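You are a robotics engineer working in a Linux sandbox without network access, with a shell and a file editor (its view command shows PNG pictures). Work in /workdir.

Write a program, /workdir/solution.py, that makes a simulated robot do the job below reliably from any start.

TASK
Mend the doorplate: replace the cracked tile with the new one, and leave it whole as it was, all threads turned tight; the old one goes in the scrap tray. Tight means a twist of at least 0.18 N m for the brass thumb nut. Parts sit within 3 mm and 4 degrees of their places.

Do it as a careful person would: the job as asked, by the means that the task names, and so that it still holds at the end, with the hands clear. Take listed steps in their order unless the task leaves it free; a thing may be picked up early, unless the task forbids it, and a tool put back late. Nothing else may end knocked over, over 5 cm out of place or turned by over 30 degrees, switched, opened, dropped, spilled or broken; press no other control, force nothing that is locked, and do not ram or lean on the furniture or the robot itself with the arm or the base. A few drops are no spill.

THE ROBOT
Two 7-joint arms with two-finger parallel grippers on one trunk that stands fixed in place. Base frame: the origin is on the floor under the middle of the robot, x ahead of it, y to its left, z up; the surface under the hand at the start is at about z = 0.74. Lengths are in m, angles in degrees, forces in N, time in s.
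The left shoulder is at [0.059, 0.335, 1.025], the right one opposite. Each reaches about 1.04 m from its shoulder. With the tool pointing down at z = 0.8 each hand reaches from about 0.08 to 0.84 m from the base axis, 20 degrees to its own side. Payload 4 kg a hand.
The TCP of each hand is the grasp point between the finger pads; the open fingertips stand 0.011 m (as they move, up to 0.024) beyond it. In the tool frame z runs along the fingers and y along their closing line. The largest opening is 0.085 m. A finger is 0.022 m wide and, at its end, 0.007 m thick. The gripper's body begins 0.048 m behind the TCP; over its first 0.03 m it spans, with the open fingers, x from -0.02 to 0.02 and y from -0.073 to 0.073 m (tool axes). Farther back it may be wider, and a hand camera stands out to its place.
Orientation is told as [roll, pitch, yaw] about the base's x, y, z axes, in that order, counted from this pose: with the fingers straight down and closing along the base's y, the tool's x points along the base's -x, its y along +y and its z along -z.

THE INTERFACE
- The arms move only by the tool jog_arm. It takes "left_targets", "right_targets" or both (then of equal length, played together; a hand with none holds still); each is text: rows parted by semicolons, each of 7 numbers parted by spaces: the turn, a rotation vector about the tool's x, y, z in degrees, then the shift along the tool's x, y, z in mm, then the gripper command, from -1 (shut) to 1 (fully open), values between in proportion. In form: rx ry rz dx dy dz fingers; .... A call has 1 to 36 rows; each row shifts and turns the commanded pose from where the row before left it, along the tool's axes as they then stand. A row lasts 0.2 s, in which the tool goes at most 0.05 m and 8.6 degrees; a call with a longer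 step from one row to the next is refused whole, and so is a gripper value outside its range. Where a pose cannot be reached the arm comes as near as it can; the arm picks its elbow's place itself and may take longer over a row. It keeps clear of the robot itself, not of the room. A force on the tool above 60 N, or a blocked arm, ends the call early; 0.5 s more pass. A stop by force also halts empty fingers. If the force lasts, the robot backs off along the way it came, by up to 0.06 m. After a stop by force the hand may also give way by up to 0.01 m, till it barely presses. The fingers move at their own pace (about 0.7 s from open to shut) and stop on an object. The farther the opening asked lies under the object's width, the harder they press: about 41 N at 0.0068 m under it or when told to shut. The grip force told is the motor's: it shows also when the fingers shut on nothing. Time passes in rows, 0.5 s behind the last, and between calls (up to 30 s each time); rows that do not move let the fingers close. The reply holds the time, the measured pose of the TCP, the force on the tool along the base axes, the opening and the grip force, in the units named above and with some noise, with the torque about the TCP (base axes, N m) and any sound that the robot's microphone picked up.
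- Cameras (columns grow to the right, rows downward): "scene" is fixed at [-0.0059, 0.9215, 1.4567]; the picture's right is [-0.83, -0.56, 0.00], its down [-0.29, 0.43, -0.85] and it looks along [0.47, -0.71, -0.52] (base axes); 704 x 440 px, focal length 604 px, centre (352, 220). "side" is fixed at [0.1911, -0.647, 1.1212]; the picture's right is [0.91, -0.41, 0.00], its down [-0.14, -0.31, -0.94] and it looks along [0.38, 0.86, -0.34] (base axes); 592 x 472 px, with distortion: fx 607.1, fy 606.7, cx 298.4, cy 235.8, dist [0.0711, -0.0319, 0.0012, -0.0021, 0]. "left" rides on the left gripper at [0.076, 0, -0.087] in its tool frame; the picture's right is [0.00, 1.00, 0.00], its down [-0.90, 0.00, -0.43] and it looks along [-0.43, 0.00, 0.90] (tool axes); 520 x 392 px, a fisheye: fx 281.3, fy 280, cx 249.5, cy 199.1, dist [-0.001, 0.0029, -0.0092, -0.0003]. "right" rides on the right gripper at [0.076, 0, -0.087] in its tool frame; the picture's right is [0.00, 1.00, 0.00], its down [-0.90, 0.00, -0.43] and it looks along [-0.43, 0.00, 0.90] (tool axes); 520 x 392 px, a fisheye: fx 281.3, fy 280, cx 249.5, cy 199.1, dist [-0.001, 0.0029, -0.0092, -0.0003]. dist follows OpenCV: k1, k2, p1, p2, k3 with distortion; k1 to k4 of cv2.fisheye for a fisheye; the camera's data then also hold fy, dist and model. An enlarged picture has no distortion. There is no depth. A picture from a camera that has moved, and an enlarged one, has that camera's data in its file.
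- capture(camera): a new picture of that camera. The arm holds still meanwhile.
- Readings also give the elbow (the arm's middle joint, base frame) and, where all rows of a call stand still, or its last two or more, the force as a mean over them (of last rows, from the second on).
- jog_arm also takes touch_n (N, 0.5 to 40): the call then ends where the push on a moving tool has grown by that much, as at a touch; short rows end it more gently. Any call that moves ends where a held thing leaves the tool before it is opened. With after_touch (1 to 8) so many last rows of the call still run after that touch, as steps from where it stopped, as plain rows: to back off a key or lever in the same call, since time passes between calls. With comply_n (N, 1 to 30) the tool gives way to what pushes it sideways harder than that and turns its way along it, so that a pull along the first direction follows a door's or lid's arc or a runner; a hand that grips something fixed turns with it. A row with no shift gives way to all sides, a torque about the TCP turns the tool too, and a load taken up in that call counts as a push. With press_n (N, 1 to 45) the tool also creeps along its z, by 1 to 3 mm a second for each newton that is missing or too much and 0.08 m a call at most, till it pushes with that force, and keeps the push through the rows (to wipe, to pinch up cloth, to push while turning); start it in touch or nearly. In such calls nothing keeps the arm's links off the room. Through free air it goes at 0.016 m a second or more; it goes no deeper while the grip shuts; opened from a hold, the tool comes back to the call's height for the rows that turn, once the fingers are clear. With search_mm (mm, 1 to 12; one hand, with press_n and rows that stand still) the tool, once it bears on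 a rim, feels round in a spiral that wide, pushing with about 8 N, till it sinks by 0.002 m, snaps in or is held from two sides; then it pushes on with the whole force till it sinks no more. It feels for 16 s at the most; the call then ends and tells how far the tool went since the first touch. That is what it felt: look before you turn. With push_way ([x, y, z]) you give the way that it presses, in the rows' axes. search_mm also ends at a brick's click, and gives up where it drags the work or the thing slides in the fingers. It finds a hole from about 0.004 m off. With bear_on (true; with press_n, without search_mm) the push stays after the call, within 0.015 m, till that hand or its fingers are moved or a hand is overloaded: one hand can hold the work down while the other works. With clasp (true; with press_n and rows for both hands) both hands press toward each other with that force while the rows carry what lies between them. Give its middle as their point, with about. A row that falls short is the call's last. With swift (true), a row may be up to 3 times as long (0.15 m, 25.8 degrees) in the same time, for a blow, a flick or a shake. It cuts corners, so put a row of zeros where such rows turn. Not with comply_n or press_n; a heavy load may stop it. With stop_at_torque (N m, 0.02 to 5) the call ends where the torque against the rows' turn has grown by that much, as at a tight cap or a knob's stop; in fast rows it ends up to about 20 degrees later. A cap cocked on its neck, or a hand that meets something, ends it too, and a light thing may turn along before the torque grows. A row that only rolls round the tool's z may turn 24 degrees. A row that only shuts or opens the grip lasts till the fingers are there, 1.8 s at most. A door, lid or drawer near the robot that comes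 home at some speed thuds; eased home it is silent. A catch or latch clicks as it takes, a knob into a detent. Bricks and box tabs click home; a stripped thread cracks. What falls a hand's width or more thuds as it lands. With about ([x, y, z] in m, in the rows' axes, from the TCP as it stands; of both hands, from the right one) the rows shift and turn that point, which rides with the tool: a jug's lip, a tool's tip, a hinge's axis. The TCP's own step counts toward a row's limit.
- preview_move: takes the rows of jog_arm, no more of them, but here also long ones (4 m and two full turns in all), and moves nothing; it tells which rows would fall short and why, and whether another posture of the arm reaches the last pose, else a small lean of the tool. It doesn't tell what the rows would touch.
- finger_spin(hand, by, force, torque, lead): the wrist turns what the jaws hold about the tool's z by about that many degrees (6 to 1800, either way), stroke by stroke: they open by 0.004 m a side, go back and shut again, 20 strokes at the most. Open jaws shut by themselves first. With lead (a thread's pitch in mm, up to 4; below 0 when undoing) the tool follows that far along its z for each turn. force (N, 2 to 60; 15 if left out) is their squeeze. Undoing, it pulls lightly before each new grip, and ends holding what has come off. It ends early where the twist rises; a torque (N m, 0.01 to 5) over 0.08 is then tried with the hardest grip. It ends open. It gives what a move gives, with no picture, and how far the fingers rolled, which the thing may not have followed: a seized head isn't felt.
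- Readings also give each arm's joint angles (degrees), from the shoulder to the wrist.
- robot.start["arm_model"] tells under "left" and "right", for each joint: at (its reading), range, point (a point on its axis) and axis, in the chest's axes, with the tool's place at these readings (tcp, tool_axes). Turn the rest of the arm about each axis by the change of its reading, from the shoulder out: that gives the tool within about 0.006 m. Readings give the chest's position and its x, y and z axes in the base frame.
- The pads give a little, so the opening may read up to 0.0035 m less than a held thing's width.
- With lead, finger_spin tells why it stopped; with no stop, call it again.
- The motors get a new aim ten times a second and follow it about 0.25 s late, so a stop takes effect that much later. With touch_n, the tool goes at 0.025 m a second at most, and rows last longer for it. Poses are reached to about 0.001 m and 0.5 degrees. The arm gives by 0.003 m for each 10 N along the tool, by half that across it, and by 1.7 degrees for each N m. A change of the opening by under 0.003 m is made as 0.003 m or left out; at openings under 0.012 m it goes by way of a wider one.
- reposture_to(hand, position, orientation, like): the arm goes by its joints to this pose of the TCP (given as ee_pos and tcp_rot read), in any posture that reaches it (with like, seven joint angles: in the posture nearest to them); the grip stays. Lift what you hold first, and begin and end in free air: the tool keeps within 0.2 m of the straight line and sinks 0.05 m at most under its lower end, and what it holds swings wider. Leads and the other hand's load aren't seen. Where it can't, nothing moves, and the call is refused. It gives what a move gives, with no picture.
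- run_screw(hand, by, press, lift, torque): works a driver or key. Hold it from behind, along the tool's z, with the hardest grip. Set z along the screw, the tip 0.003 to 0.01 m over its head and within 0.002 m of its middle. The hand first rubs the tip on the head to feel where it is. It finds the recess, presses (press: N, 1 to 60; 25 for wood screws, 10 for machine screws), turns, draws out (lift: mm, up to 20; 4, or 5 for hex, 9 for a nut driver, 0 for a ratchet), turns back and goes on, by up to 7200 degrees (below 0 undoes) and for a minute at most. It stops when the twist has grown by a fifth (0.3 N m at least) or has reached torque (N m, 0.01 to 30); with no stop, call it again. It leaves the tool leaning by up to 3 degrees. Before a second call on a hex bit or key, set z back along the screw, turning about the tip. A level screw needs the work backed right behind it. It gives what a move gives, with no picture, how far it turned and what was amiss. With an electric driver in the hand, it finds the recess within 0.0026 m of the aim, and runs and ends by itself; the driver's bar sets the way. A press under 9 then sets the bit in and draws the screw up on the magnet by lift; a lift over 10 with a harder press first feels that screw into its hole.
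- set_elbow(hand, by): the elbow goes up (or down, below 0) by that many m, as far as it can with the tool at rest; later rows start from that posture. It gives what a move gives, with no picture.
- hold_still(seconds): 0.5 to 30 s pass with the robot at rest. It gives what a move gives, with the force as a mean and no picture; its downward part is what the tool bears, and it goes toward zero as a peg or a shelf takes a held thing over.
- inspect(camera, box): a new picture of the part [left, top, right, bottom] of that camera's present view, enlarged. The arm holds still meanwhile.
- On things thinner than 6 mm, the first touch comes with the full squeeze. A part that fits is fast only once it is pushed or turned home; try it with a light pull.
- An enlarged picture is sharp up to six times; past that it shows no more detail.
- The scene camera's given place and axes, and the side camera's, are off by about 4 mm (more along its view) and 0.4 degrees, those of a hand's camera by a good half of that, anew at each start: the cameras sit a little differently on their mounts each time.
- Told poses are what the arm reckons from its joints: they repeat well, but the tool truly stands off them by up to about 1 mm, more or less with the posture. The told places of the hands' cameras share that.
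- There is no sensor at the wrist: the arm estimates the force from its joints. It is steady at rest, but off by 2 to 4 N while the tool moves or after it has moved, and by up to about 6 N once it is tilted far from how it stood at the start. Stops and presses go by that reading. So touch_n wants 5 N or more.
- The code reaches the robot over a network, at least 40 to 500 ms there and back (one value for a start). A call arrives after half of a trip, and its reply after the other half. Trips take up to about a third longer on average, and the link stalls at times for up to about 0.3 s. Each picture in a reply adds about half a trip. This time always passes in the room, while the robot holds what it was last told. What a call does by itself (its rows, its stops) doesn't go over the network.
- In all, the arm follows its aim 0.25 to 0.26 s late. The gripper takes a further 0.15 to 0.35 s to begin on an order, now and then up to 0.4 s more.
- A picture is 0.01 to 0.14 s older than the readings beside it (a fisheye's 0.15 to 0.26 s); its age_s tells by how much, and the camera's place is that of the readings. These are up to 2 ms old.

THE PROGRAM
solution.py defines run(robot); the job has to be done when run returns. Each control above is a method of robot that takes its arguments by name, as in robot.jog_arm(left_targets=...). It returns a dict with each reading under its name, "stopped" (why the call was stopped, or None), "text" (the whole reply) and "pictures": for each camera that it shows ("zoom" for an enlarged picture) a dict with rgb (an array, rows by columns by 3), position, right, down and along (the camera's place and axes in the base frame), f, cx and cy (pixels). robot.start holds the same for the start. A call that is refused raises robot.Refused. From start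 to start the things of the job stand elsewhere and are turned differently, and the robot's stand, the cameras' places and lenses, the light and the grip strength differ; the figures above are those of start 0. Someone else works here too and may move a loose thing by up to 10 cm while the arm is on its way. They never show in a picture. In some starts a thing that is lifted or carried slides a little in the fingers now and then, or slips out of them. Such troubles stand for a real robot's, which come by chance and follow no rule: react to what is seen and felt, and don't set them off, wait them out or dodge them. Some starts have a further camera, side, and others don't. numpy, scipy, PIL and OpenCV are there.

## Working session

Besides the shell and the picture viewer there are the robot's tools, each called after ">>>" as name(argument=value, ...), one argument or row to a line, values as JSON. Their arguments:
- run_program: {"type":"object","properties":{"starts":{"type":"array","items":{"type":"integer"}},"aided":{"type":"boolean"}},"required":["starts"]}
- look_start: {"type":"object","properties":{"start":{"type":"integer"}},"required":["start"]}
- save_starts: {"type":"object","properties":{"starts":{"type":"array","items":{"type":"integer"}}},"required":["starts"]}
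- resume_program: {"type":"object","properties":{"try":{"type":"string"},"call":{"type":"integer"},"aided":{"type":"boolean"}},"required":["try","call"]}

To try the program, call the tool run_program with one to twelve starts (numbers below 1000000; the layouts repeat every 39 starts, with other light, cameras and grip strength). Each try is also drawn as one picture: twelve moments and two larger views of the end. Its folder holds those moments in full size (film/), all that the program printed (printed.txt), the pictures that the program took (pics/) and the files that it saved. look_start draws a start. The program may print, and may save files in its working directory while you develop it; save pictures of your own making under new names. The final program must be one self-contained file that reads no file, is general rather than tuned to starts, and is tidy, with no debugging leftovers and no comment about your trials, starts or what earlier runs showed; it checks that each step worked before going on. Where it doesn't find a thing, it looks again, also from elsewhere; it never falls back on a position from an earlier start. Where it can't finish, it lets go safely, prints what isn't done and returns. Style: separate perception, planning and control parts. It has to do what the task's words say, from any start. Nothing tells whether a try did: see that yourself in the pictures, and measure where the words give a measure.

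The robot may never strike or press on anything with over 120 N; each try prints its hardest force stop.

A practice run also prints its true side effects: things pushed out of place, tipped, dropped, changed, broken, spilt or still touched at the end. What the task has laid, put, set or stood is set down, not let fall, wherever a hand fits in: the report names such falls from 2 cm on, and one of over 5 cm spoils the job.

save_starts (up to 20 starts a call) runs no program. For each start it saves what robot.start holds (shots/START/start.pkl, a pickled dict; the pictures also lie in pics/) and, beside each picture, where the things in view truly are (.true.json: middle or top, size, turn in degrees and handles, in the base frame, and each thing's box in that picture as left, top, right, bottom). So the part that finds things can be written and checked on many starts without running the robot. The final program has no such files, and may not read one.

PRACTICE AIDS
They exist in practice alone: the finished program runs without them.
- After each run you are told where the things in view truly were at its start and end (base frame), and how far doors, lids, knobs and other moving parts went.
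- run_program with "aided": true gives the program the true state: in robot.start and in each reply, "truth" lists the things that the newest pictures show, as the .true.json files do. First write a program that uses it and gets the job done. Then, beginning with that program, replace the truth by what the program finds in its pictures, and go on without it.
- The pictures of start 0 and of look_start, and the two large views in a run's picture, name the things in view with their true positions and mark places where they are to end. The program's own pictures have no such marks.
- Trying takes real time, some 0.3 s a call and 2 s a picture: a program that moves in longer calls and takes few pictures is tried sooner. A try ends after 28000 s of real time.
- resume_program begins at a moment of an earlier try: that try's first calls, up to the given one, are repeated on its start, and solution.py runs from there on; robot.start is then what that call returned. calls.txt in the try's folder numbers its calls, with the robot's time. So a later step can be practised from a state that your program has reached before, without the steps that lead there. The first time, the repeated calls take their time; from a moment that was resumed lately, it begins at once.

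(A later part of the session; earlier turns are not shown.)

```bash
cd /workdir; cat src/30_planning.py src/40_control.py
```

```text
# ======================================================================================
# Planning
# ======================================================================================

SIDES = {'right': -1, 'left': 1}
WRIST = 0.31                # from the TCP back to the wrist
ARM_LENGTH = 0.728          # from the shoulder to the wrist, with the elbow not quite straight
ARM_FOLDED = 0.3
UPRIGHT_REACH = 0.695       # from the shoulder to where an upright hand can both look and work
ROLL_RANGE = 180            # how far the hand turns to either side of its middle yaw
LOOK_HEIGHT = 0.055         # how far over a grasp the hand takes its last look
CARRY_HEIGHT = 0.054        # of a carried part over the table: just clear of the nuts
OTHER_HAND = 6              # the points against taking a part with another hand than the one that needs it


def shoulder(side):
    return np.array([0.059, 0.335 * SIDES[side], 1.025])


def resting_place(side):
    return shoulder(side) + (0.25, 0, -0.03)


def wrist(pose):
    return transform(pose, (0, 0, WRIST))


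def stretch(side, pose):
    return np.linalg.norm(wrist(pose) - shoulder(side))


def reaches(side, pose):
    """Whether the arm gets the hand there, clear of the trunk and of the other arm at rest."""
    x, y, _ = wrist(pose) * (1, -SIDES[side], 1)
    ahead, across, _ = resting_place('left')
    return ARM_FOLDED < stretch(side, pose) < ARM_LENGTH and x > 0.1 and np.hypot(max(x - ahead, 0), y - across) > 0.15


def swing(side, pose):
    """How far the arm points outward, where no camera tells what stands beside the robot."""
    return max(SIDES[side] * bearing(wrist(pose) - shoulder(side)), 0)


def span(side, points):
    """The level distance from the shoulder to points."""
    return np.linalg.norm(np.asarray(points)[..., :2] - shoulder(side)[:2], axis=-1)


def middle_yaw(side, position):
    """The hand's yaw at this place with its last joint in the middle of its range."""
    return bearing(position - shoulder(side)) + 180 * SIDES[side]


def twist_of(side, pose):
    return abs(nearest(yaw_of(pose) - middle_yaw(side, pose[:3, 3]), 0))


def backed_off(pose, distance):
    return pose @ pose_at((0, 0, distance))


def drawn_in(side, pose, distance):
    """The pose shifted towards the shoulder."""
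    return moved(pose, (*(-distance * heading(bearing(pose[:3, 3] - shoulder(side)))), 0))


def within_reach(side, pose):
    while stretch(side, pose) > ARM_LENGTH:
        pose = drawn_in(side, pose, 5 * MM)
    return pose


@dataclass
class Grasp:
    """A way to hold a part."""
    width: float
    hand: np.ndarray            # the hand's pose in the part's frame
    rest: np.ndarray            # how the part lies when it is set down from this grasp
    steps: int = 0              # how often it must be taken anew before it can be fitted
    effort: float = 0.0
    twists: tuple = (0, 180)    # those of the wrist at which the arm can make it
    spare: float = 0.0          # how much wider the part is between pads that meet it askew

    @property
    def opening(self):
        return self.width + self.spare + 10 * MM


def plain_grasp(part, turn=0):
    """Upright and across the part, as it has to be held to be fitted."""
    return Grasp(part.size[1], pose_at((0, 0, part.tips + finger_reach(part.size[1])), turn), np.eye(4))


def leaning_hand(corner, lean, width):
    """The hand that leans towards x and has the lower corners of its pads at the given point."""
    return pose_at(corner, tilt=(0, lean)) @ pose_at((-FINGER_WIDTH / 2, 0, finger_reach(width)))


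def quarter_turns(rest):
    """How many it takes to bring a part's top up."""
    return round(1 - rest[2, 2])


def grasps(part, pose):
    """Yields the ways of taking a part that lies like this."""
    rest = part.rest(pose)
    quarters = quarter_turns(rest)
    for turn in range(0, 360, 90 if part.symmetry or quarters == 1 else 15):
        lie = pose_at(yaw=-turn) @ rest
        base = np.linalg.inv(lie)
        length, width, height = (part.extent(axis) for axis in lie[:3, :3])
        tips = max(2.5 * MM, height - 20 * MM) if quarters else part.tips
        if width > FULL_OPENING:
            for x in BARS_X:
                yield Grasp(BAR_WIDTH, base @ pose_at((0, x, tips + finger_reach(BAR_WIDTH))), rest, 1, 2)
            continue

        plain = not quarters and np.isclose(width, part.size[1])
        off_flats = not part.symmetry and turn % NUT_FLATS > 0
        for shift in (0, length / 4, -length / 4):
            hand = pose_at((shift, 0, tips + finger_reach(width)))
            yield Grasp(width, base @ hand, rest, 0 if plain and not shift else quarters + 1, off_flats + bool(shift))

        for lean, skew in product(range(10, 61, 5), (0, 10, -10, 20, -20) if part.symmetry else (0,)):
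            hand = pose_at(yaw=skew) @ leaning_hand((0, 0, 2.5 * MM), lean, width)
            effort = 7 + lean / 10 + abs(skew)
            yield Grasp(width, base @ hand, rest, quarters + 1, effort, (0, 60), 0.6 * MM * abs(skew))

        # Taken at a lean of 55 and set down at one of -35, the part makes a quarter turn. The pads must
        # cover its middle and clear the table both times.
        turned = pose_at((0, 0, length / 2), tilt=(0, -90)) @ pose_at((0, 0, -height / 2)) @ lie
        if turned[2, 2] > rest[2, 2] + 0.5:
            x = max(14.6 * MM - length / 2, 0)
            hand = leaning_hand((x, 0, max(2 * MM, height / 2 - 1.43 * x - 5 * MM)), 55, width)
            yield Grasp(width, base @ hand, turned, quarters, 0, (55, 105))


class Table:
    """Where the table is bare, as several views agree on it."""

    def __init__(self, views, plate):
        self.grid = Grid(plate[:2, 3], 0.42, 3 * MM)
        self.z = plate[2, 3]
        bare, seen = np.sum([bare_table(view, self.grid, plate) for view in views], axis=0)
        self.free = (bare > 0.5 * seen) | (self.grid.distance_from(PLATE, plate) < 0.025)
        self.free |= (seen == 0) & ndimage.binary_closing(self.free, iterations=7)

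    def strike_out(self, part, pose):
        self.free &= self.grid.distance_from(part, pose) > 0.02

    def clutter(self, points):
        """The share of the points that are not over bare table."""
        cells = np.round((points[:, :2] - self.grid.xy[0, 0]) / self.grid.cell).astype(int)
        return 1 - self.free[tuple(np.clip(cells, 0, self.grid.count - 1).T)].mean()


@dataclass
class Planner:
    """Chooses grasps and places for a part among the other things, by adding up points against each choice."""
    part: Part
    table: Table
    things: dict

    def awkwardness(self, side, grasp, pose):
        """Counts against a grasp: an arm stretched or swung out, a twisted wrist, and things in the gripper's way."""
        hand = pose @ grasp.hand
        ways = hand, backed_off(hand, LOOK_HEIGHT), raised(hand, CARRY_HEIGHT)
        twist, (least, most) = twist_of(side, hand), grasp.twists
        if not (least <= twist <= most and all(reaches(side, way) for way in ways)):
            return np.inf
        points = transform(hand, gripper_points(grasp.opening))
        depth = max(self.table.z - points[:, 2].min(), *(thing.depth(at, points) for thing, at in self.things.items()))
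        return (60 * max(max(stretch(side, way) for way in ways) - 0.69, 0) + (swing(side, hand) / 13) ** 4
                + (twist / 130) ** 4 + (40 + depth / MM) * (depth > 0)
                + 3 * self.table.clutter(points[points[:, 2] < hand[2, 3] + 0.06]))

    def grasp(self, wanted, pose, goal, misses):
        """The side and the grasp by which the part gets soonest into the wanted hand, ready for the goal.

        `misses` are hand poses that have failed; the like of them are tried last.
        """
        def cost(choice):
            side, grasp = choice
            hands = [pose @ grasp.hand @ pose_at(yaw=turn) for turn in (0, 180)]
            failures = sum(not differs(hand, miss, 4 * MM, 20) for hand in hands for miss in misses)
            at_goal = (twist_of(side, goal @ grasp.hand) / 130) ** 4 if goal is not None and not grasp.steps else 0
            return (10 * grasp.steps + grasp.effort + OTHER_HAND * (side != wanted) + 15 * failures + at_goal
                    + self.awkwardness(side, grasp, pose))

        choice = min(product(SIDES, grasps(self.part, pose)), key=cost)
        if cost(choice) == np.inf:
            raise Trouble(f'the {self.part.name} lies out of reach')
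        return choice

    def parking(self, side, grasp, hand, wanted):
        """Where the hand, now at the given pose, should set the part down for the wanted hand to take it."""
        quarters = quarter_turns(grasp.rest)
        following = [(taker, other) for other in grasps(self.part, grasp.rest) if other.steps == quarters
                     for taker in (SIDES if quarters else (wanted,))]

        def judge(footing):
            cost = self.awkwardness(side, grasp, footing @ grasp.rest)
            return cost if cost == np.inf else cost + min(
                50, *(self.awkwardness(taker, other, footing @ grasp.rest) + OTHER_HAND * (taker != wanted)
                      for taker, other in following))

        yaws = yaw_of(hand) - yaw_of(grasp.rest @ grasp.hand) + np.array(sorted(range(-165, 181, 15), key=abs))
        return self.spot(hand @ np.linalg.inv(grasp.hand), yaws, judge) @ grasp.rest

    def spot(self, near, yaws, judge):
        """The pose on bare table that is the best compromise of being near, roomy and good for the judge."""
        grid = self.table.grid
        free = self.table.free & np.all([grid.distance_from(*thing) > 0 for thing in self.things.items()], axis=0)
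        headroom = ndimage.distance_transform_edt(self.table.free) * grid.cell
        way = np.linalg.norm(grid.xy - near[:2, 3], axis=-1) + 3 * np.maximum(0.1 - headroom, 0)
        costs = []
        for yaw in yaws:
            margin = Grid((0, 0), max(self.part.size) / 2 + 0.05, grid.cell).distance_from(self.part, pose_at(yaw=yaw))
            fits = [cv2.erode(np.uint8(free), np.uint8(margin <= room), borderValue=0) > 0 for room in (0.028, 0.014)]
            crowding = np.select(fits, (0, 12), np.inf)
            costs.append((crowding + (way + abs(yaw - yaws[0]) * 0.5 * MM) / 0.03)[::4, ::4])
        costs = np.array(costs)
        best, best_cost = None, np.inf
        for k, i, j in zip(*np.unravel_index(np.argsort(costs, axis=None), costs.shape)):
            if costs[k, i, j] >= best_cost:
                break
            pose = pose_at([*grid.xy[4 * i, 4 * j], self.table.z], yaws[k])
            cost = costs[k, i, j] + judge(pose)
            if cost < best_cost:
                best, best_cost = pose, cost
        if best is None:
            raise Trouble(f'there is no free place for the {self.part.name}')
        return best


# ======================================================================================
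# Control
# ======================================================================================

TOOL_AXES = np.diag([-1.0, 1.0, -1.0])      # the robot's tool axes in the hand's frame
SQUEEZE = 8 * MM                            # shutting this far under a part's width gives the full grip
USUAL_POSTURE = [0, -4, 0, 120, 0, 64, 0]   # elbow up, wrist in the middle of its range
ELBOW_SWING = 2.2 * MM                      # how far the elbow goes round for each degree that the hand turns
MOST_ROWS = 36


class Hand:
    """One arm with its gripper and camera."""

    def __init__(self, robot, side):
        self.robot, self.side = robot, side
        self.reading = robot.start
        self.start = self.pose
        self.aim = self.pose                # the pose that the rows have led to
        self.yaw = self.measured_yaw()      # of the aim, counted without wrapping
        self.opening = FULL_OPENING
        self.camera = Camera(robot.start['pictures'][side])
        self.camera_place = np.linalg.inv(self.pose) @ self.camera.told
        self.calibrated = False
        self.part = None                    # what it holds, by which grasp, and that part's pose in the hand
        self.grasp = None
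        self.hold = None

    @property
    def pose(self):
        pose = pose_at(self.reading[f'{self.side}_ee_pos'])
        pose[:3, :3] = Rotation.from_euler('xyz', self.reading[f'{self.side}_tcp_rot'], degrees=True).as_matrix()
        return pose

    @property
    def width(self):
        return self.reading[f'{self.side}_grip_width']

    @property
    def torque(self):
        return self.reading[f'{self.side}_ft_torque'][2]

    @property
    def swivel(self):
        """How far the elbow stands outward of the upright plane through the shoulder and the wrist."""
        outward = heading(bearing(wrist(self.pose) - shoulder(self.side)) + 90 * SIDES[self.side])
        return outward @ (self.reading[f'{self.side}_elbow'] - shoulder(self.side))[:2]

    @property
    def part_pose(self):
        return self.pose @ self.hold

    def wait(self):
        self.reading = self.robot.hold_still(seconds=0.5)

    def look(self, points=None, hidden=()):
        """A view of the points, enlarged; without points, the whole view."""
        self.wait()
        self.camera.told = self.pose @ self.camera_place
        picture = take_picture(self.robot, self.side, self.camera, points)
        return View(picture, self.camera.mount, [*gripper_solids(self.pose, self.width), *hidden])

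    def row_to(self, pose):
        """The row that takes the aim to the pose, as exactly as the robot reads it."""
        step = np.linalg.inv(self.aim) @ pose
        turn = np.round(Rotation.from_matrix(step[:3, :3]).as_rotvec(degrees=True), 1)
        return self.row(turn, np.round(step[:3, 3] / MM, 1))

    def row(self, turn=(0, 0, 0), shift_mm=(0, 0, 0)):
        self.aim = self.aim @ moved(np.eye(4), np.multiply(shift_mm, MM), turn)
        return [*TOOL_AXES @ turn, *TOOL_AXES @ shift_mm, 2 * self.opening / FULL_OPENING - 1]

    def mind_elbow(self, rows):
        """Keeps the elbow from swinging out beside the robot; returns how many rows may pass till the next check."""
        sign = SIDES[self.side]
        room = max(0.31 - 0.55 * max(sign * wrist(pose)[1] for pose in (self.pose, self.aim)), 0.1)
        swings = np.maximum.accumulate(np.cumsum([sign * row[2] * ELBOW_SWING for row in rows]))
        if room > 0.21 or (swings[-1] < 0.025 and gap(self.pose, self.aim) < 0.06):
            return MOST_ROWS
        if self.swivel + swings[:2].max() > room:
            with suppress(self.robot.Refused):
                self.reading = self.robot.set_elbow(hand=self.side, by=0.3)
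        return np.clip(np.searchsorted(self.swivel + swings, room), 2, MOST_ROWS)

    def send(self, rows, **stops):
        """Plays the rows and returns whether one of the given stops ended them early."""
        stopped = None
        while rows and not stopped:
            count = self.mind_elbow(rows)
            text = ';'.join(' '.join(f'{number:.3f}' for number in row) for row in rows[:count])
            self.reading = self.robot.jog_arm(**{f'{self.side}_targets': text}, **stops)
            rows, stopped = rows[count:], self.reading['stopped']
        if stopped:
            self.take_stock(stopped, expected=bool(stops))
        self.check_hold()
        return bool(stopped)

    def take_stock(self, stopped, expected):
        """After a stop, the robot goes on from where the hand stands."""
        self.aim, self.yaw = self.pose, self.measured_yaw()
        if not expected:
            self.wait()
            self.check_hold()
            raise Blocked(f'the {self.side} hand was stopped: {stopped}')

    def measured_yaw(self):
        roll = SIDES[self.side] * self.reading[f'{self.side}_joint angles'][6]
        return nearest(yaw_of(self.pose), middle_yaw(self.side, self.pose[:3, 3]) - roll)

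    def check_hold(self):
        if self.part and self.width < self.grasp.width - 5 * MM:
            part, self.part = self.part, None
            raise Slipped(f'the {part.name} slipped out of the fingers', self.part_pose)

    def move(self, goal, step=40 * MM, **stops):
        """Goes to the goal in a straight line, turning whichever way the wrist allows."""
        middle = middle_yaw(self.side, goal[:3, 3])
        yaw = nearest(yaw_of(goal), self.yaw)
        if abs(yaw - middle) > ROLL_RANGE + (15 if abs(yaw - self.yaw) < 15 else 0):
            yaw = nearest(yaw, middle)
        start = np.array([*self.aim[:3, 3], self.yaw, *tilt_of(self.aim)])
        change = np.array([*goal[:3, 3], yaw, *tilt_of(goal)]) - start
        count = int(max(np.linalg.norm(change[:3]) / step, np.linalg.norm(change[3:]) / 8)) + 1
        ways = [start + change * (k + 1) / count for k in range(count)]
        self.yaw = yaw
        return self.send([self.row_to(pose_at(way[:3], way[3], way[4:])) for way in ways], **stops)

    def go(self, goal, step=40 * MM):
        """Moves through free air and checks that the hand got there."""
        self.move(goal, step)
        if differs(self.pose, goal, 1.5 * MM, 3):
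            self.wait()
            self.aim[:3, 3] = self.pose[:3, 3]
            self.move(goal, step)
            if differs(self.pose, goal, 8 * MM, 3):
                raise Blocked(f'the {self.side} hand cannot reach its goal')

    def travel(self, goal, height):
        """Goes up, over and down to the goal, with the TCP no lower than `height` on the way."""
        for pose in (self.aim, goal):
            if pose[2, 3] < height - 3 * MM and gap(self.aim, goal) > 10 * MM:
                self.go(raised(pose, height - pose[2, 3]))
        self.go(goal)

    def feel(self, goal, expected=0.0):
        """Creeps towards the goal till the hand touches something; returns how far short it stopped.

        The arm's sense of force errs as it moves, so a touch well before the expected one must come twice.
        """
        short = np.inf
        for _ in range(4):
            touched = self.move(goal, 2 * MM, touch_n=5)
            before, short = short, self.pose[2, 3] - goal[2, 3]
            if not touched or short < expected + 1.5 * MM or short > before - 0.7 * MM:
                break
        return short

    def lower_to(self, goal, beyond=6 * MM):
        """Feels for something to stand on at the goal; returns how far over the goal the hand stopped."""
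        return self.feel(raised(goal, -beyond), beyond) - beyond

    def wiggle(self, radius):
        """Leans lightly on what it touches and circles once, so that a chamfer can take hold."""
        centre = raised(self.aim, -1 * MM)
        turns = [moved(centre, (*radius * heading(angle), 0)) for angle in range(0, 405, 45)]
        self.send([self.row_to(pose) for pose in [centre, *turns, centre]])

    def roll(self, angle, rise=0.0, step=23.0, opening=None):
        """Turns about the fingers' axis, rising evenly; with `opening`, the fingers go there first."""
        rows = []
        if opening:
            self.opening = opening
            rows.append(self.row())
        count = int(max(abs(angle) / step, abs(rise) / (2 * MM))) + 1
        turns, rises = (np.diff(np.round(np.linspace(0, total, count + 1), 1)) for total in (angle, rise / MM))
        self.yaw += angle
        self.send(rows + [self.row((0, 0, turn), (0, 0, up)) for turn, up in zip(turns, rises)])

    def set_opening(self, opening):
        self.opening = min(opening, FULL_OPENING)
        self.send([self.row()])

    def shut_on(self, part, grasp):
        self.set_opening(grasp.width - SQUEEZE)
        if not -4.5 * MM < self.width - grasp.width < 2.5 * MM + grasp.spare:
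            raise Slipped(f'the fingers did not get hold of the {part.name}')
        self.part, self.grasp, self.hold = part, grasp, np.linalg.inv(grasp.hand)

    def let_go(self, room=14 * MM):
        self.part = None
        self.set_opening(self.width + room)

    def rest(self):
        """Draws the hand up and back, out of the other one's way, and gives the arm its usual posture."""
        place = resting_place(self.side)
        twist = np.clip(self.yaw - middle_yaw(self.side, self.aim[:3, 3]), -160, 160)
        self.move(within_reach(self.side, raised(self.aim, max(TABLE_Z + 0.16 - self.aim[2, 3], 0))))
        for share in (1, 1, 0.5, 0):
            self.move(pose_at(place, middle_yaw(self.side, place) + share * twist))
            with suppress(self.robot.Refused):
                self.reading = self.robot.reposture_to(hand=self.side, position=place.tolist(),
                                                       orientation=[0, 0, 180], like=USUAL_POSTURE)
                break
        self.aim, self.yaw = self.pose, self.measured_yaw()
        self.check_hold()


def take_picture(robot, name, camera, points=None):
    if points is None:
        return robot.capture(camera=name)['pictures'][name]
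    return robot.inspect(camera=name, box=camera.box_around(points))['pictures']['zoom']


NUT_OPENING = 35 * MM
NUT_SHUT = NUT.size[1] - SQUEEZE
FIRM_PRESS = 5.5 * MM       # the arm gives this much under the push that keeps the loose plate from turning
FIRST_TURN = 30             # by which a nut is broken loose
TIGHT = 0.22                # N m: the twist asked for, with a margin for the arm's coarse sense of torque


def stroke_end(hand, way):
    """The yaw near one end of the wrist's range at which the pads meet the nut's flats as they do now."""
    return nearest(hand.yaw, middle_yaw(hand.side, hand.aim[:3, 3]) + 160 * way, NUT_FLATS)


def wind(hand, yaw, height):
    """Turns the open fingers round the nut to a new yaw and height."""
    hand.roll(yaw - hand.yaw, height - hand.aim[2, 3], opening=NUT_OPENING)


def grip_nut(hand, press=0.0):
    """Shuts the fingers on two flats of the nut and leans on it."""
    hand.set_opening(NUT_SHUT)
    if hand.width > NUT.size[1]:
        inward = np.sign(middle_yaw(hand.side, hand.aim[:3, 3]) - hand.yaw)
        wind(hand, hand.yaw + inward * NUT_FLATS / 2, hand.aim[2, 3])
        hand.set_opening(NUT_SHUT)
    if hand.width < NUT.size[1] - 5 * MM:
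        raise Slipped('the thumb nut is not between the fingers')
    if press:
        hand.send([hand.row(shift_mm=(0, 0, -press / MM))])


def turn_nut(hand, angle, step=23.0):
    """Turns the gripped nut along its thread."""
    hand.roll(angle, angle / 360 * THREAD_PITCH, step)


def unscrew(hand, height, done, wanted):
    """Turns the nut on from `done` to `wanted` degrees off its seat, at which the TCP has the given height."""
    while done < wanted:
        wind(hand, stroke_end(hand, -1), height + min(done / 360, THREAD_TURNS) * THREAD_PITCH)
        grip_nut(hand)
        angle = min(stroke_end(hand, 1) - hand.yaw, wanted - done)
        turn_nut(hand, angle)
        done += round(angle)


def run_down(hand, height, turns):
    """Turns the nut down its thread, to just short of its seat, at which the TCP has the given height."""
    to_go, margin = round(turns * 360), 30
    while to_go > margin:
        wind(hand, stroke_end(hand, 1), height + to_go / 360 * THREAD_PITCH)
        grip_nut(hand, 1.5 * MM)
        angle = min(round(hand.yaw - stroke_end(hand, -1)), to_go - margin)
        turn_nut(hand, -angle)
        to_go -= angle


def loosen(hand):
    """Breaks the gripped nut loose."""
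    turn_nut(hand, FIRST_TURN, 5)
    return True


def tighten(hand):
    """Turns the gripped nut on by up to a quarter turn; returns the twist reached, or 0 if it is not tight yet.

    A nut that will go no farther prises the pads apart with its knurl. The twist is what the torque drops by
    when the fingers open, since the reading has an offset that changes with every move of the arm.
    """
    narrowest = hand.width
    for _ in range(9):
        turn_nut(hand, -10, 8)
        if hand.width > narrowest + 0.2 * MM:
            loaded = hand.torque
            hand.set_opening(NUT_OPENING)
            twist = loaded - hand.torque
            return twist if twist > TIGHT else 0
        narrowest = min(narrowest, hand.width)
    return 0
```

```bash
cd /workdir; sed -n 1,330p src/50_job.py
```

```text
# ======================================================================================
# The job
# ======================================================================================

WORK_AREA = (0.6, -0.05), 0.55      # the middle and the radius of what the hands can reach


class Bench:
    """What is known of the things on the table, and the ways of looking that keep it up to date."""

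    def __init__(self, robot):
        self.robot = robot
        self.hands = {side: Hand(robot, side) for side in SIDES}
        self.cameras = {name: Camera(picture) for name, picture in robot.start['pictures'].items() if name not in SIDES}
        self.active = None
        self.z = TABLE_Z
        self.table = None
        self.plate = None
        self.plate_home = None
        self.fitted = {}            # the parts on the plate, with their poses in its frame
        self.loose = {}             # the other things, with the poses in which they were last seen

    @property
    def plate_shape(self):
        """The plate with its frame, unless that is known to be off its seat."""
        seat = self.plate @ FRAME.seat_at(0)
        frame = turned_like(FRAME, self.loose.get(FRAME, seat), seat)
        return BARE_PLATE if differs(frame, seat, 5 * MM, 5) else PLATE

    def others(self, part):
        things = {PLATE: self.plate, **{other: self.plate @ seat for other, seat in self.fitted.items()}, **self.loose}
        return {other: pose for other, pose in things.items() if other is not part}

    def twins(self, part):
        """Solids that cover the things that the part could be taken for."""
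        return [other.hull(pose) for other, pose in self.others(part).items() if other.tips and other.size == part.size]

    def planner(self, part):
        return Planner(part, self.table, self.others(part))

    def use(self, hand):
        """Gives the bench to this hand."""
        if self.active is not hand:
            for other in self.hands.values():
                if other is not hand or self.active is None:
                    other.rest()
            self.active = hand
        if not hand.calibrated and self.table:
            self.calibrate(hand)

    def travel(self, hand, goal):
        height = self.z + 0.085
        if hand.part:
            height = self.z + CARRY_HEIGHT + hand.pose[2, 3] - hand.part.lowest(hand.part_pose)
        elif leans(hand.aim) and angle_between(hand.aim, goal) > 20:
            hand.rest()
        hand.travel(goal, height)

    def look(self, name, points=None, hidden=()):
        """A view from the named camera, with the given solids and whatever its hand holds masked out."""
        if name in self.cameras:
            return View(take_picture(self.robot, name, self.cameras[name], points), hidden=hidden)
        hand = self.hands[name]
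        return hand.look(points, [*hidden, hand.part.hull(hand.part_pose, 2 * MM)] if hand.part else hidden)

    def viewpoints(self, hand, pose, height):
        """Takes the hand over the pose and yields at three yaws, so that no glare spoils every view."""
        place = within_reach(hand.side, pose_at([*pose[:2, 3], self.z + height]))[:3, 3]
        way = 1 if hand.yaw < middle_yaw(hand.side, hand.aim[:3, 3]) else -1
        for turn in (-120, 0, 120):
            self.travel(hand, pose_at(place, middle_yaw(hand.side, place) + way * turn))
            yield

    def inspect(self, name, part, guess, hidden, play):
        """The part's pose in an enlarged view, or None.

        What is not at table height is only a picture of the part. What lies inside another tile or nut is that
        other one; and a fallen tile, which shows no digit to be told by, must not even lie behind another.
        """
        view = self.look(name, part.hull(guess, 0.018), hidden)
        pose = measure(view, part, guess, play)
        if pose is None or not -0.012 < part.lowest(pose) - self.z < 0.055:
            return None
        middle = transform(pose, [part.middle])
        for other, at in self.others(part).items() if part.tumbled else ():
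            if other.size == part.size:
                view.hide(other.hull(at))
                if other.depth(at, middle) > -4 * MM:
                    return None
        return pose if not fallen(pose) or view.sees(view.project(middle[None])) else None

    def scan(self, name, part, middle, reach, heights, hidden, play=None):
        """Looks over an area for the part, then at the likely places enlarged; yields what it makes of each."""
        whole = self.look(name, hidden=hidden)
        found = [hit for height in heights for hit in match(whole, part, [*middle, self.z + height], reach)]
        for score, guess in sorted(found, key=lambda hit: -hit[0])[:4]:
            if score > 0.28:
                yield self.inspect(name, part, guess, hidden, play)

    def search(self, part, heights=(0,), hidden=(), play=None):
        """Finds the part anywhere on the table: with every camera as it stands, then with the hands elsewhere."""
        def sweeps():
            yield from ('right', *self.cameras, 'left')
            for hand in self.hands.values():
                if self.active in (None, hand) or not self.active.part:
                    self.use(hand)
                    for x, y in ((0.45, 0.05), (0.5, 0.3)):
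                        for _ in self.viewpoints(hand, pose_at((x, y * SIDES[hand.side], 0)), 0.29):
                            yield hand.side
                    hand.rest()
            yield from self.cameras

        pose = likeliest(pose for name in sweeps() for pose in self.scan(name, part, *WORK_AREA, heights, hidden, play))
        if pose is None:
            raise Trouble(f'the {part.name} is nowhere to be seen')
        return pose

    def locate(self, hand, part, guess, play=None):
        """The part's pose: where it should be, else there or near there from other sides, else anywhere."""
        def from_other_sides():
            for _ in self.viewpoints(hand, guess, 0.15):
                yield self.inspect(hand.side, part, guess, twins, play)
                yield from self.scan(hand.side, part, guess[:2, 3], 0.2, heights, twins)

        twins = self.twins(part)
        heights = (0, BACK_TOP, NUT.seat) if part.tips else (0,)
        pose = self.inspect(hand.side, part, guess, twins, play)
        if pose is None:
            pose = likeliest(from_other_sides())
        if pose is None:
            pose = self.search(part, heights, twins)
            self.use(hand)
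        return turned_like(part, pose, guess)

    def see(self, hand, part, play=None, wary=False):
        """Looks where a loose thing lies now, from three sides if that is a surprise; returns its pose."""
        guess = self.loose[part]
        pose = self.locate(hand, part, guess, play)
        surprise = wary or np.abs(part.hull(pose) - part.hull(guess))[:, 2].max() > 2.5 * MM
        if surprise and (fallen(pose) or not part.symmetry):
            views = [self.look(hand.side, part.hull(pose, 0.025), self.twins(part))
                     for _ in self.viewpoints(hand, pose, 0.12)]
            pose = turned_like(part, triangulate(views, part, pose), guess)
        if np.linalg.norm(tilt_of(part.footing(pose))) < 3:
            pose = part.levelled(pose, part.footing(pose)[2, 3])
        self.loose[part] = raised(pose, max(self.z - part.lowest(pose), 0))
        return self.loose[part]

    def see_plate(self, hand):
        self.plate = PLATE.levelled(self.locate(hand, self.plate_shape, self.plate), self.z)

    def see_seated(self, hand, part, seat, play=SEATED):
        """Looks at the plate and at a part that has been left at a pose in its frame; returns the part's pose."""
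        self.loose[part] = self.plate @ seat
        self.see_plate(hand)
        self.loose[part] = self.plate @ seat
        return self.see(hand, part, play)

    def plate_stayed(self, hand):
        """Looks at the plate; if someone has moved it, it is to be left there."""
        before = self.plate
        self.see_plate(hand)
        if differs(before, self.plate):
            self.plate_home = self.plate @ np.linalg.inv(before) @ self.plate_home
        return not differs(before, self.plate)

    def approach_plate(self, hand, hover):
        """Brings the hand to a pose in the plate's frame and sees that the plate is still there."""
        self.use(hand)
        for _ in range(3):
            self.travel(hand, within_reach(hand.side, self.plate @ hover))
            if self.plate_stayed(hand):
                return
        raise Trouble('the doorplate does not stay put')

    def calibrate(self, hand):
        """Finds how the hand's camera sits, from views of the plate from three sides; returns the views."""
        for _ in range(3):
            views = [hand.look() for _ in self.viewpoints(hand, self.plate, 0.13)]
            play = LYING if self.table else (*LYING[:2], 5 * MM, *LYING[3:])
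            found = fit(views, self.plate_shape, self.plate, play, 8 * MM, calibrate=True)
            if found.support > SURE:
                hand.camera.mount, hand.calibrated = found.mount, True
                self.plate = PLATE.levelled(found.pose, self.z)
                return views
            self.see_plate(hand)
        raise Trouble(f'the {hand.side} camera gives no steady view of the doorplate')


class Handler:
    """Picks parts up and puts them down, and goes after those that move or slip."""

    def __init__(self, bench):
        self.bench = bench

    def bring(self, part, taker, deliver, arrived, goal=None):
        """Works till the part is seen in a pose that `arrived` accepts.

        `deliver` gets it there once the hand `taker` holds it plainly. A part that this hand cannot take so
        is first moved, or turned over, by whichever hand can.
        """
        bench, misses, trouble = self.bench, [], None
        for _ in range(40):
            hand = bench.active
            try:
                if trouble:
                    self.recover(hand, part, trouble)
                    trouble = None
                elif hand.part and hand is taker and not hand.grasp.steps:
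                    deliver()
                elif hand.part:
                    self.park(hand, taker)
                elif arrived(bench.loose[part]):
                    return
                else:
                    self.pick_up(part, taker, goal, misses)
            except Mishap as error:
                trouble = error
        raise Trouble(f'the {part.name} could not be brought to its place')

    def recover(self, hand, part, trouble):
        print(f'Trying again, because {trouble}.')
        bench = self.bench
        if isinstance(trouble, Blocked):
            hand.rest()
            return
        if trouble.pose is not None:
            bench.loose[part] = part.levelled(trouble.pose, bench.z)
        self.withdraw(hand)
        bench.see(hand, part, wary=True)

    def pick_up(self, part, taker, goal, misses):
        """Looks at the part from over the best grasp and takes it, unless it proves to lie elsewhere."""
        bench, guess = self.bench, self.bench.loose[part]
        side, grasp = bench.planner(part).grasp(taker.side, guess, goal, misses)
        hand = bench.hands[side]
        bench.use(hand)
        misses.append(guess @ grasp.hand)
        hand.opening = grasp.opening
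        bench.travel(hand, backed_off(guess @ grasp.hand, LOOK_HEIGHT))
        if not differs(guess, bench.see(hand, part)):
            self.reach_down(hand, part, bench.loose[part] @ grasp.hand)
            hand.shut_on(part, grasp)
        misses.pop()
        if hand.part:
            self.lift(hand)

    def reach_down(self, hand, part, goal):
        self.bench.travel(hand, backed_off(goal, 0.03))
        if hand.feel(goal) > 2.5 * MM:
            raise Slipped(f'the fingers met something on their way down to the {part.name}')

    def lift(self, hand):
        height = max(self.bench.z + CARRY_HEIGHT - hand.part.lowest(hand.part_pose), 0.015)
        hand.go(raised(hand.aim, height), 6 * MM)
        self.bench.loose[hand.part] = hand.part_pose

    def withdraw(self, hand):
        """Opens the fingers and draws them back."""
        with suppress(Mishap):      # a part that has just slipped may stop the arm once more
            if hand.part or hand.opening < hand.width - 1 * MM:
                hand.let_go()
            hand.move(backed_off(hand.aim, 0.02), 10 * MM)
        hand.move(within_reach(hand.side, raised(hand.aim, max(self.bench.z + 0.09 - hand.aim[2, 3], 0.02))))

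    def carry_over(self, hand, place):
        above = raised(place, self.bench.z + CARRY_HEIGHT - hand.part.lowest(place))
        self.bench.travel(hand, within_reach(hand.side, above @ np.linalg.inv(hand.hold)))

    def see_hold(self, hand, points=()):
        """Measures how the part lies in the fingers; returns the view, which shows the points too."""
        view = hand.look(np.vstack([hand.part.hull(hand.part_pose, 4 * MM), *points]))
        pose = measure(view, hand.part, hand.part_pose, HELD, least=LIKELY)
        if pose is not None:
            hand.hold = np.linalg.inv(hand.pose) @ pose
        view.hide(hand.part.hull(hand.part_pose, 1 * MM))
        return view

    def set_down(self, hand, place):
        """Lowers the held part till it stands; lets go only if that is at the height of the place."""
        part, plain = hand.part, not hand.grasp.steps
        self.carry_over(hand, place)
        if plain:
            self.see_hold(hand)
        goal = place @ np.linalg.inv(hand.hold)
        hand.go(raised(goal, 0.035))
        if not -3 * MM < hand.lower_to(goal) < (3 if plain else 10) * MM:
            self.lift(hand)
            return False
        self.withdraw(hand)
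        self.bench.loose[part] = place
        self.bench.see(hand, part)
        return True

    def park(self, hand, taker):
        """Sets the held part down on bare table, where the hand `taker` can take it well."""
        part = hand.part
        place = self.bench.planner(part).parking(hand.side, hand.grasp, hand.pose, taker.side)
        if not self.set_down(hand, place):
            self.bench.table.strike_out(part, part.footing(place))

    def fit_in(self, hand, seat, entry):
        """Lowers the held part into its seat on the plate, which it enters `entry` higher up, and lets go."""
        part = hand.part
        for nudge in ((0, 0), (0, 0), (0, 0), (0.6, 0), (-0.6, 0), (0, 0.6), (0, -0.6), (1.1, 0), (-1.1, 0)):
            goal = self.take_aim(hand, seat) @ pose_at([*np.multiply(nudge, MM), 0]) @ np.linalg.inv(hand.hold)
            hand.go(raised(goal, entry + 10 * MM))
            hand.go(raised(goal, entry + 3 * MM), 3 * MM)
            short = hand.lower_to(goal)
            if short > entry / 2 and not part.symmetry:
                hand.wiggle(0.7 * MM)
                short = hand.lower_to(goal)
            if abs(short) < min(0.65 * entry, 4 * MM):
                self.withdraw(hand)
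                self.bench.see_seated(hand, part, seat)
                return
            self.lift(hand)
        raise Trouble(f'the {part.name} does not go into its place')

    def take_aim(self, hand, seat):
        """Holds the part by its seat and measures both in one picture; returns the seat's pose."""
        bench, part = self.bench, hand.part
        for _ in range(3):
            place = bench.plate @ seat
            aside = (place @ np.linalg.inv(hand.hold))[:3, :2] @ part.aside
            if part is FRAME:
                aside *= np.sign(aside @ (shoulder(hand.side) - place[:3, 3]))
            self.carry_over(hand, moved(place, aside))
            nearby = transform(moved(hand.pose, -aside), box((-0.11, 0), (-0.056, 0.056), (0,)))
            nearby[:, 2] = bench.z + BACK_TOP
```

```bash
cd /workdir; sed -n 330,640p src/50_job.py
```

```text
            nearby[:, 2] = bench.z + BACK_TOP
            view = self.see_hold(hand, [nearby])
            found = fit([view], bench.plate_shape, bench.plate, KNOWN)
            if found.support > 0.5:
                bench.plate = PLATE.levelled(found.pose, bench.z)
                place = pose_at((found.pose @ seat)[:3, 3], yaw_of(found.pose @ seat))
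                return place if part.symmetry else raised(find_stud(view, raised(place, -seat[2, 3])), seat[2, 3])
            if bench.plate_stayed(hand):
                return bench.plate @ seat
        raise Trouble('the doorplate does not stay put')


class Job:
    """The steps of the repair. Each one looks first and checks its result."""

    def __init__(self, robot):
        self.bench = Bench(robot)
        self.handler = Handler(self.bench)
        self.hand = None            # the hand that works at the plate
        self.pocket = None          # the seat of the seven, in the plate's frame
        self.nuts = {replace(NUT, name=f'{name} thumb nut'): NUT.seat_at(x)
                     for name, x in zip(('left', 'right'), STUDS_X)}
        self.bench.fitted = {FRAME: FRAME.seat_at(0), **self.nuts, **{replace(STUD): STUD.seat_at(x) for x in STUDS_X}}

    def steps(self):
        return [('finding the things', self.survey),
                ('measuring the doorplate', self.study_plate),
                *[(f'taking off the {nut.name}', partial(self.take_off_nut, nut)) for nut in self.nuts],
                ('taking off the frame', self.take_off_frame),
                ('putting the cracked tile in the scrap tray', self.scrap_old_tile),
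                ('fitting the new tile', self.fit_new_tile),
                ('fitting the frame', self.fit_frame),
                *[(f'fitting the {nut.name}', partial(self.fit_nut, nut)) for nut in self.nuts],
                *[(f'tightening the {nut.name}', partial(self.tighten_nut, nut)) for nut in self.nuts],
                ('leaving the doorplate where it lay', self.put_plate_back)]

    def perform(self, step):
        """Does a step; if the arm is held up on its way, once more from the arm's usual posture."""
        try:
            step()
        except Blocked as trouble:
            print(f'Trying again, because {trouble}.')
            for hand in self.bench.hands.values():
                hand.rest()
            step()

    def survey(self):
        bench = self.bench
        bench.plate = PLATE.levelled(bench.search(PLATE), bench.z)
        bench.loose[TRAY] = TRAY.levelled(bench.search(TRAY), bench.z)
        bench.loose[NEW_TILE] = bench.search(NEW_TILE, (8 * MM,), [PLATE.hull(bench.plate)], LOOSE)
        spans = {side: span(side, bench.plate[:3, 3]) for side in SIDES}
        self.hand = bench.hands['right' if spans['right'] < UPRIGHT_REACH else min(spans, key=spans.get)]

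    def study_plate(self):
        """Calibrates the camera, feels how high the plate lies, reads its digits and maps the table."""
        bench, hand = self.bench, self.hand
        wide = [View(bench.robot.start['pictures'][side], hidden=gripper_solids(other.start, FULL_OPENING))
                for side, other in bench.hands.items()]
        bench.use(hand)
        views = bench.calibrate(hand)
        self.feel_height()
        found = fit(views, PLATE, bench.plate, (*LYING[:2], 0.1 * MM, 0.03, 0.03, 5), 8 * MM, calibrate=True)
        hand.camera.mount = found.mount
        views = [view.mounted(found.mount) for view in views]
        bench.plate, seven = find_seven(views, PLATE.levelled(found.pose, bench.z))
        bench.plate_home = bench.plate
        bench.table = Table(views + wide, bench.plate)
        bench.fitted.update({OLD_TILE if x == seven else replace(OTHER_TILE): OLD_TILE.seat_at(x) for x in POCKETS_X})
        self.pocket = bench.fitted[OLD_TILE]

    def feel_height(self):
        """Sets the fingertips on the plate's back, on both sides of the frame."""
        bench, hand = self.bench, self.hand
        hand.set_opening(0.075)
        goal = bench.plate @ self.easiest(pose_at((0, 0, BACK_TOP + finger_reach(0.075))))
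        if stretch(hand.side, raised(goal, LOOK_HEIGHT)) > ARM_LENGTH:
            return
        bench.travel(hand, raised(goal, 0.035))
        error = hand.lower_to(goal, 10 * MM)
        hand.go(raised(goal, LOOK_HEIGHT))
        if abs(error) < 8 * MM:
            bench.z += error
            bench.plate = raised(bench.plate, error)

    def easiest(self, local):
        """Of a hand pose in the plate's frame and the same turned by half, the one that twists the wrist less."""
        choices = (local, local @ pose_at(yaw=180))
        return min(choices, key=lambda pose: twist_of(self.hand.side, self.bench.plate @ pose))

    def slide_plate(self, goal):
        """Draws the plate over the table by its frame, to the pose that the function `goal` gives."""
        bench, hand = self.bench, self.hand
        local = self.easiest(FRAME.seat_at(0) @ plain_grasp(FRAME).hand)
        hand.opening = 0.075
        bench.approach_plate(hand, backed_off(local, LOOK_HEIGHT))
        with suppress(Mishap):
            self.handler.reach_down(hand, FRAME, bench.plate @ local)
            hand.set_opening(FRAME.size[1] - SQUEEZE)
            bench.plate = goal()
            hand.go(bench.plate @ local, 8 * MM)
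        self.handler.withdraw(hand)
        bench.see_plate(hand)

    def draw_plate_near(self):
        bench, side = self.bench, self.hand.side

        def too_far(plate, reach=UPRIGHT_REACH - 0.015):
            return np.inf if span(side, transform(plate, box(STUDS_X, (0,), (0,)))).max() > reach else 0

        if too_far(bench.plate, UPRIGHT_REACH + 0.01):
            planner = Planner(PLATE, bench.table, bench.loose)
            self.slide_plate(lambda: planner.spot(bench.plate, [yaw_of(bench.plate)], too_far))

    def force_nut(self, nut, start, turn, tries):
        """Leans on the seated nut and calls `turn` till that succeeds; returns its result and the hand's pose.

        The wrist begins `start` off its middle. If the plate turns along, the hand leans harder the next time.
        """
        bench, hand = self.bench, self.hand
        press = FIRM_PRESS
        for _ in range(tries):
            self.draw_plate_near()
            position = (bench.plate @ self.nuts[nut])[:3, 3]
            yaw = nearest(0, middle_yaw(hand.side, position) + start - yaw_of(bench.plate), NUT_FLATS)
            local = self.nuts[nut] @ plain_grasp(nut, yaw).hand
            hand.opening = NUT_OPENING + 5 * MM
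            bench.approach_plate(hand, backed_off(local, LOOK_HEIGHT))
            grip = bench.plate @ local
            with suppress(Mishap):
                self.handler.reach_down(hand, nut, grip)
                grip_nut(hand, press)
                result = turn(hand)
                wind(hand, hand.yaw, grip[2, 3])
                plate = measure(bench.look(hand.side), PLATE, bench.plate, reach=0.08)
                if plate is not None and differs(bench.plate, plate, 0.03, 15):
                    bench.plate = plate
                    press = min(press + FIRM_PRESS / 2, 2.5 * FIRM_PRESS)
                elif result:
                    return result, grip
            self.handler.withdraw(hand)
        raise Trouble(f'the {nut.name} does not turn as it should')

    def take_off_nut(self, nut):
        bench, hand, seat = self.bench, self.hand, self.nuts[nut]
        bench.fitted.pop(nut, None)
        for _ in range(3):
            _, grip = self.force_nut(nut, -160, loosen, 4)
            bench.loose[nut] = bench.plate @ seat
            with suppress(Mishap):
                self.free_nut(nut, grip[2, 3])
            if not hand.part:
                self.handler.withdraw(hand)
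            if hand.part or gap(bench.see_seated(hand, nut, seat, None), bench.plate @ seat) > 3 * MM:
                self.put_aside(nut)
                return
        raise Trouble(f'the {nut.name} stays on its stud')

    def free_nut(self, nut, height):
        """Undoes the loose nut and lifts it off its stud, unless the plate comes up with it."""
        bench, hand = self.bench, self.hand
        done = FIRST_TURN
        for wanted in 360 * (THREAD_TURNS + np.array([0.75, 2, 4])):
            unscrew(hand, height, done, wanted)
            hand.shut_on(nut, plain_grasp(nut))
            hand.go(raised(hand.aim, 0.015), 4 * MM)
            plate = measure(bench.look(hand.side), PLATE, bench.plate, LOOSE)
            if plate is None or (plate @ self.nuts[nut])[2, 3] < bench.z + nut.seat + 5 * MM:
                return
            hand.go(raised(hand.aim, -0.015), 4 * MM)
            hand.let_go()
            done = wanted
        raise Trouble(f'the {nut.name} does not come off its stud')

    def put_aside(self, part):
        def on_table(pose):
            return not leans(pose) and pose[2, 3] < self.bench.z + 4 * MM

        self.handler.bring(part, self.hand, partial(self.handler.park, self.hand, self.hand), on_table)

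    def release(self, part):
        """Looks at the plate from over a part that only lies on it, and counts that part as loose."""
        bench = self.bench
        hover = backed_off(self.easiest(bench.fitted[part] @ plain_grasp(part).hand), LOOK_HEIGHT)
        bench.approach_plate(self.hand, hover)
        bench.loose[part] = bench.plate @ bench.fitted.pop(part)

    def take_off_frame(self):
        self.release(FRAME)
        self.put_aside(FRAME)

    def scrap_old_tile(self):
        bench, handler, hand = self.bench, self.handler, self.hand
        self.release(OLD_TILE)
        spans = {side: span(side, bench.loose[TRAY][:3, 3]) for side in SIDES}
        if spans[hand.side] > UPRIGHT_REACH - 0.1:
            hand = bench.hands[min(spans, key=spans.get)]

        def deliver():
            guess = bench.loose[TRAY]
            twist = hand.yaw - middle_yaw(hand.side, guess[:3, 3])
            yaw = yaw_of(hand.part_pose) + np.clip(twist, -150, 150) - twist
            handler.carry_over(hand, pose_at(guess[:3, 3], yaw))
            tray = bench.see(hand, TRAY)
            if gap(guess, tray) < 0.02:
                place = pose_at([*tray[:2, 3], bench.z + TRAY_FLOOR], yaw)
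                beyond = span(hand.side, place[:3, 3]) - UPRIGHT_REACH
                handler.set_down(hand, drawn_in(hand.side, place, np.clip(beyond, 0, 0.018)))

        def in_tray(pose):
            footing = OLD_TILE.footing(pose)
            return (not leans(footing) and footing[2, 3] < bench.z + 0.012 and gap(footing, bench.loose[TRAY]) < 0.05
                    and gap(footing, bench.see(bench.active, TRAY)) < 0.05)

        handler.bring(OLD_TILE, hand, deliver, in_tray)

    def seat(self, part, seat, entry, tolerance=(2.5 * MM, 3)):
        """Brings a loose part to a pose in the plate's frame, which it enters `entry` higher up."""
        bench, hand = self.bench, self.hand

        def deliver():
            turn = 0 if part.symmetry else yaw_of(self.easiest(seat) @ hand.hold)
            self.handler.fit_in(hand, seat @ pose_at(yaw=turn), entry)

        def seated(pose):
            return not differs(turned_like(part, pose, bench.plate @ seat), bench.plate @ seat, *tolerance)

        self.handler.bring(part, hand, deliver, seated, bench.plate @ seat if part.symmetry else None)

    def fit_part(self, part, seat, rim):
        self.seat(part, seat, rim - part.seat)
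        del self.bench.loose[part]
        self.bench.fitted[part] = seat

    def fit_new_tile(self):
        self.fit_part(NEW_TILE, self.pocket, BACK_TOP)

    def fit_frame(self):
        self.fit_part(FRAME, FRAME.seat_at(0), STUD_TOP)

    def fit_nut(self, nut):
        """Sets the nut on its stud and runs it down to the frame."""
        bench, handler, hand, seat = self.bench, self.handler, self.hand, self.nuts[nut]
        thread_start = raised(seat, THREAD_TURNS * THREAD_PITCH)
        for _ in range(3):
            self.draw_plate_near()
            self.seat(nut, thread_start, STUD_TOP - thread_start[2, 3], (4 * MM, 10))
            grip = pose_at([*bench.loose[nut][:2, 3], bench.z + nut.seat], hand.yaw) @ plain_grasp(nut).hand
            turns = (bench.loose[nut][2, 3] - bench.z - nut.seat) / THREAD_PITCH
            turns = THREAD_TURNS if turns > THREAD_TURNS - 1 else turns - 1
            with suppress(Mishap):
                hand.opening = NUT_OPENING
                handler.reach_down(hand, nut, raised(grip, turns * THREAD_PITCH))
                run_down(hand, grip[2, 3], turns)
            handler.withdraw(hand)
            if not differs(bench.see_seated(hand, nut, seat), bench.plate @ seat, 3 * MM, 5):
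                del bench.loose[nut]
                bench.fitted[nut] = seat
                return
        raise Trouble(f'the {nut.name} does not run down its thread')

    def tighten_nut(self, nut):
        twist, _ = self.force_nut(nut, 45, tighten, 16)
        print(f'The {nut.name} is tightened with {twist:.2f} N m.')
        self.handler.withdraw(self.hand)
        self.bench.see_plate(self.hand)

    def put_plate_back(self):
        bench = self.bench
        for _ in range(2):
            if differs(bench.plate_home, bench.plate, 1.5 * MM, 1.5):
                self.slide_plate(lambda: bench.plate_home)

    def finish(self):
        """Sets down whatever is still held and takes the hands away."""
        bench, handler = self.bench, self.handler
        for hand in bench.hands.values():
            with suppress(Trouble, bench.robot.Refused):
                if hand.part and hand.part.lowest(hand.part_pose) > bench.z + STUD_TOP:
                    handler.park(hand, hand)
            with suppress(Trouble, bench.robot.Refused):
                if hand.part:
                    hand.feel(raised(hand.aim, bench.z - hand.part.lowest(hand.part_pose)))
                if hand.aim[2, 3] < bench.z + 0.08:
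                    handler.withdraw(hand)
            with suppress(Trouble, bench.robot.Refused):
                hand.rest()


def run(robot):
    job = Job(robot)
    steps = job.steps()
    try:
        while steps:
            job.perform(steps[0][1])
            steps.pop(0)
        print('The doorplate is mended.')
    except (Trouble, robot.Refused) as trouble:
        print(f'Stopped because {trouble}. Not done: ' + ', '.join(name for name, _ in steps) + '.')
    job.finish()
```

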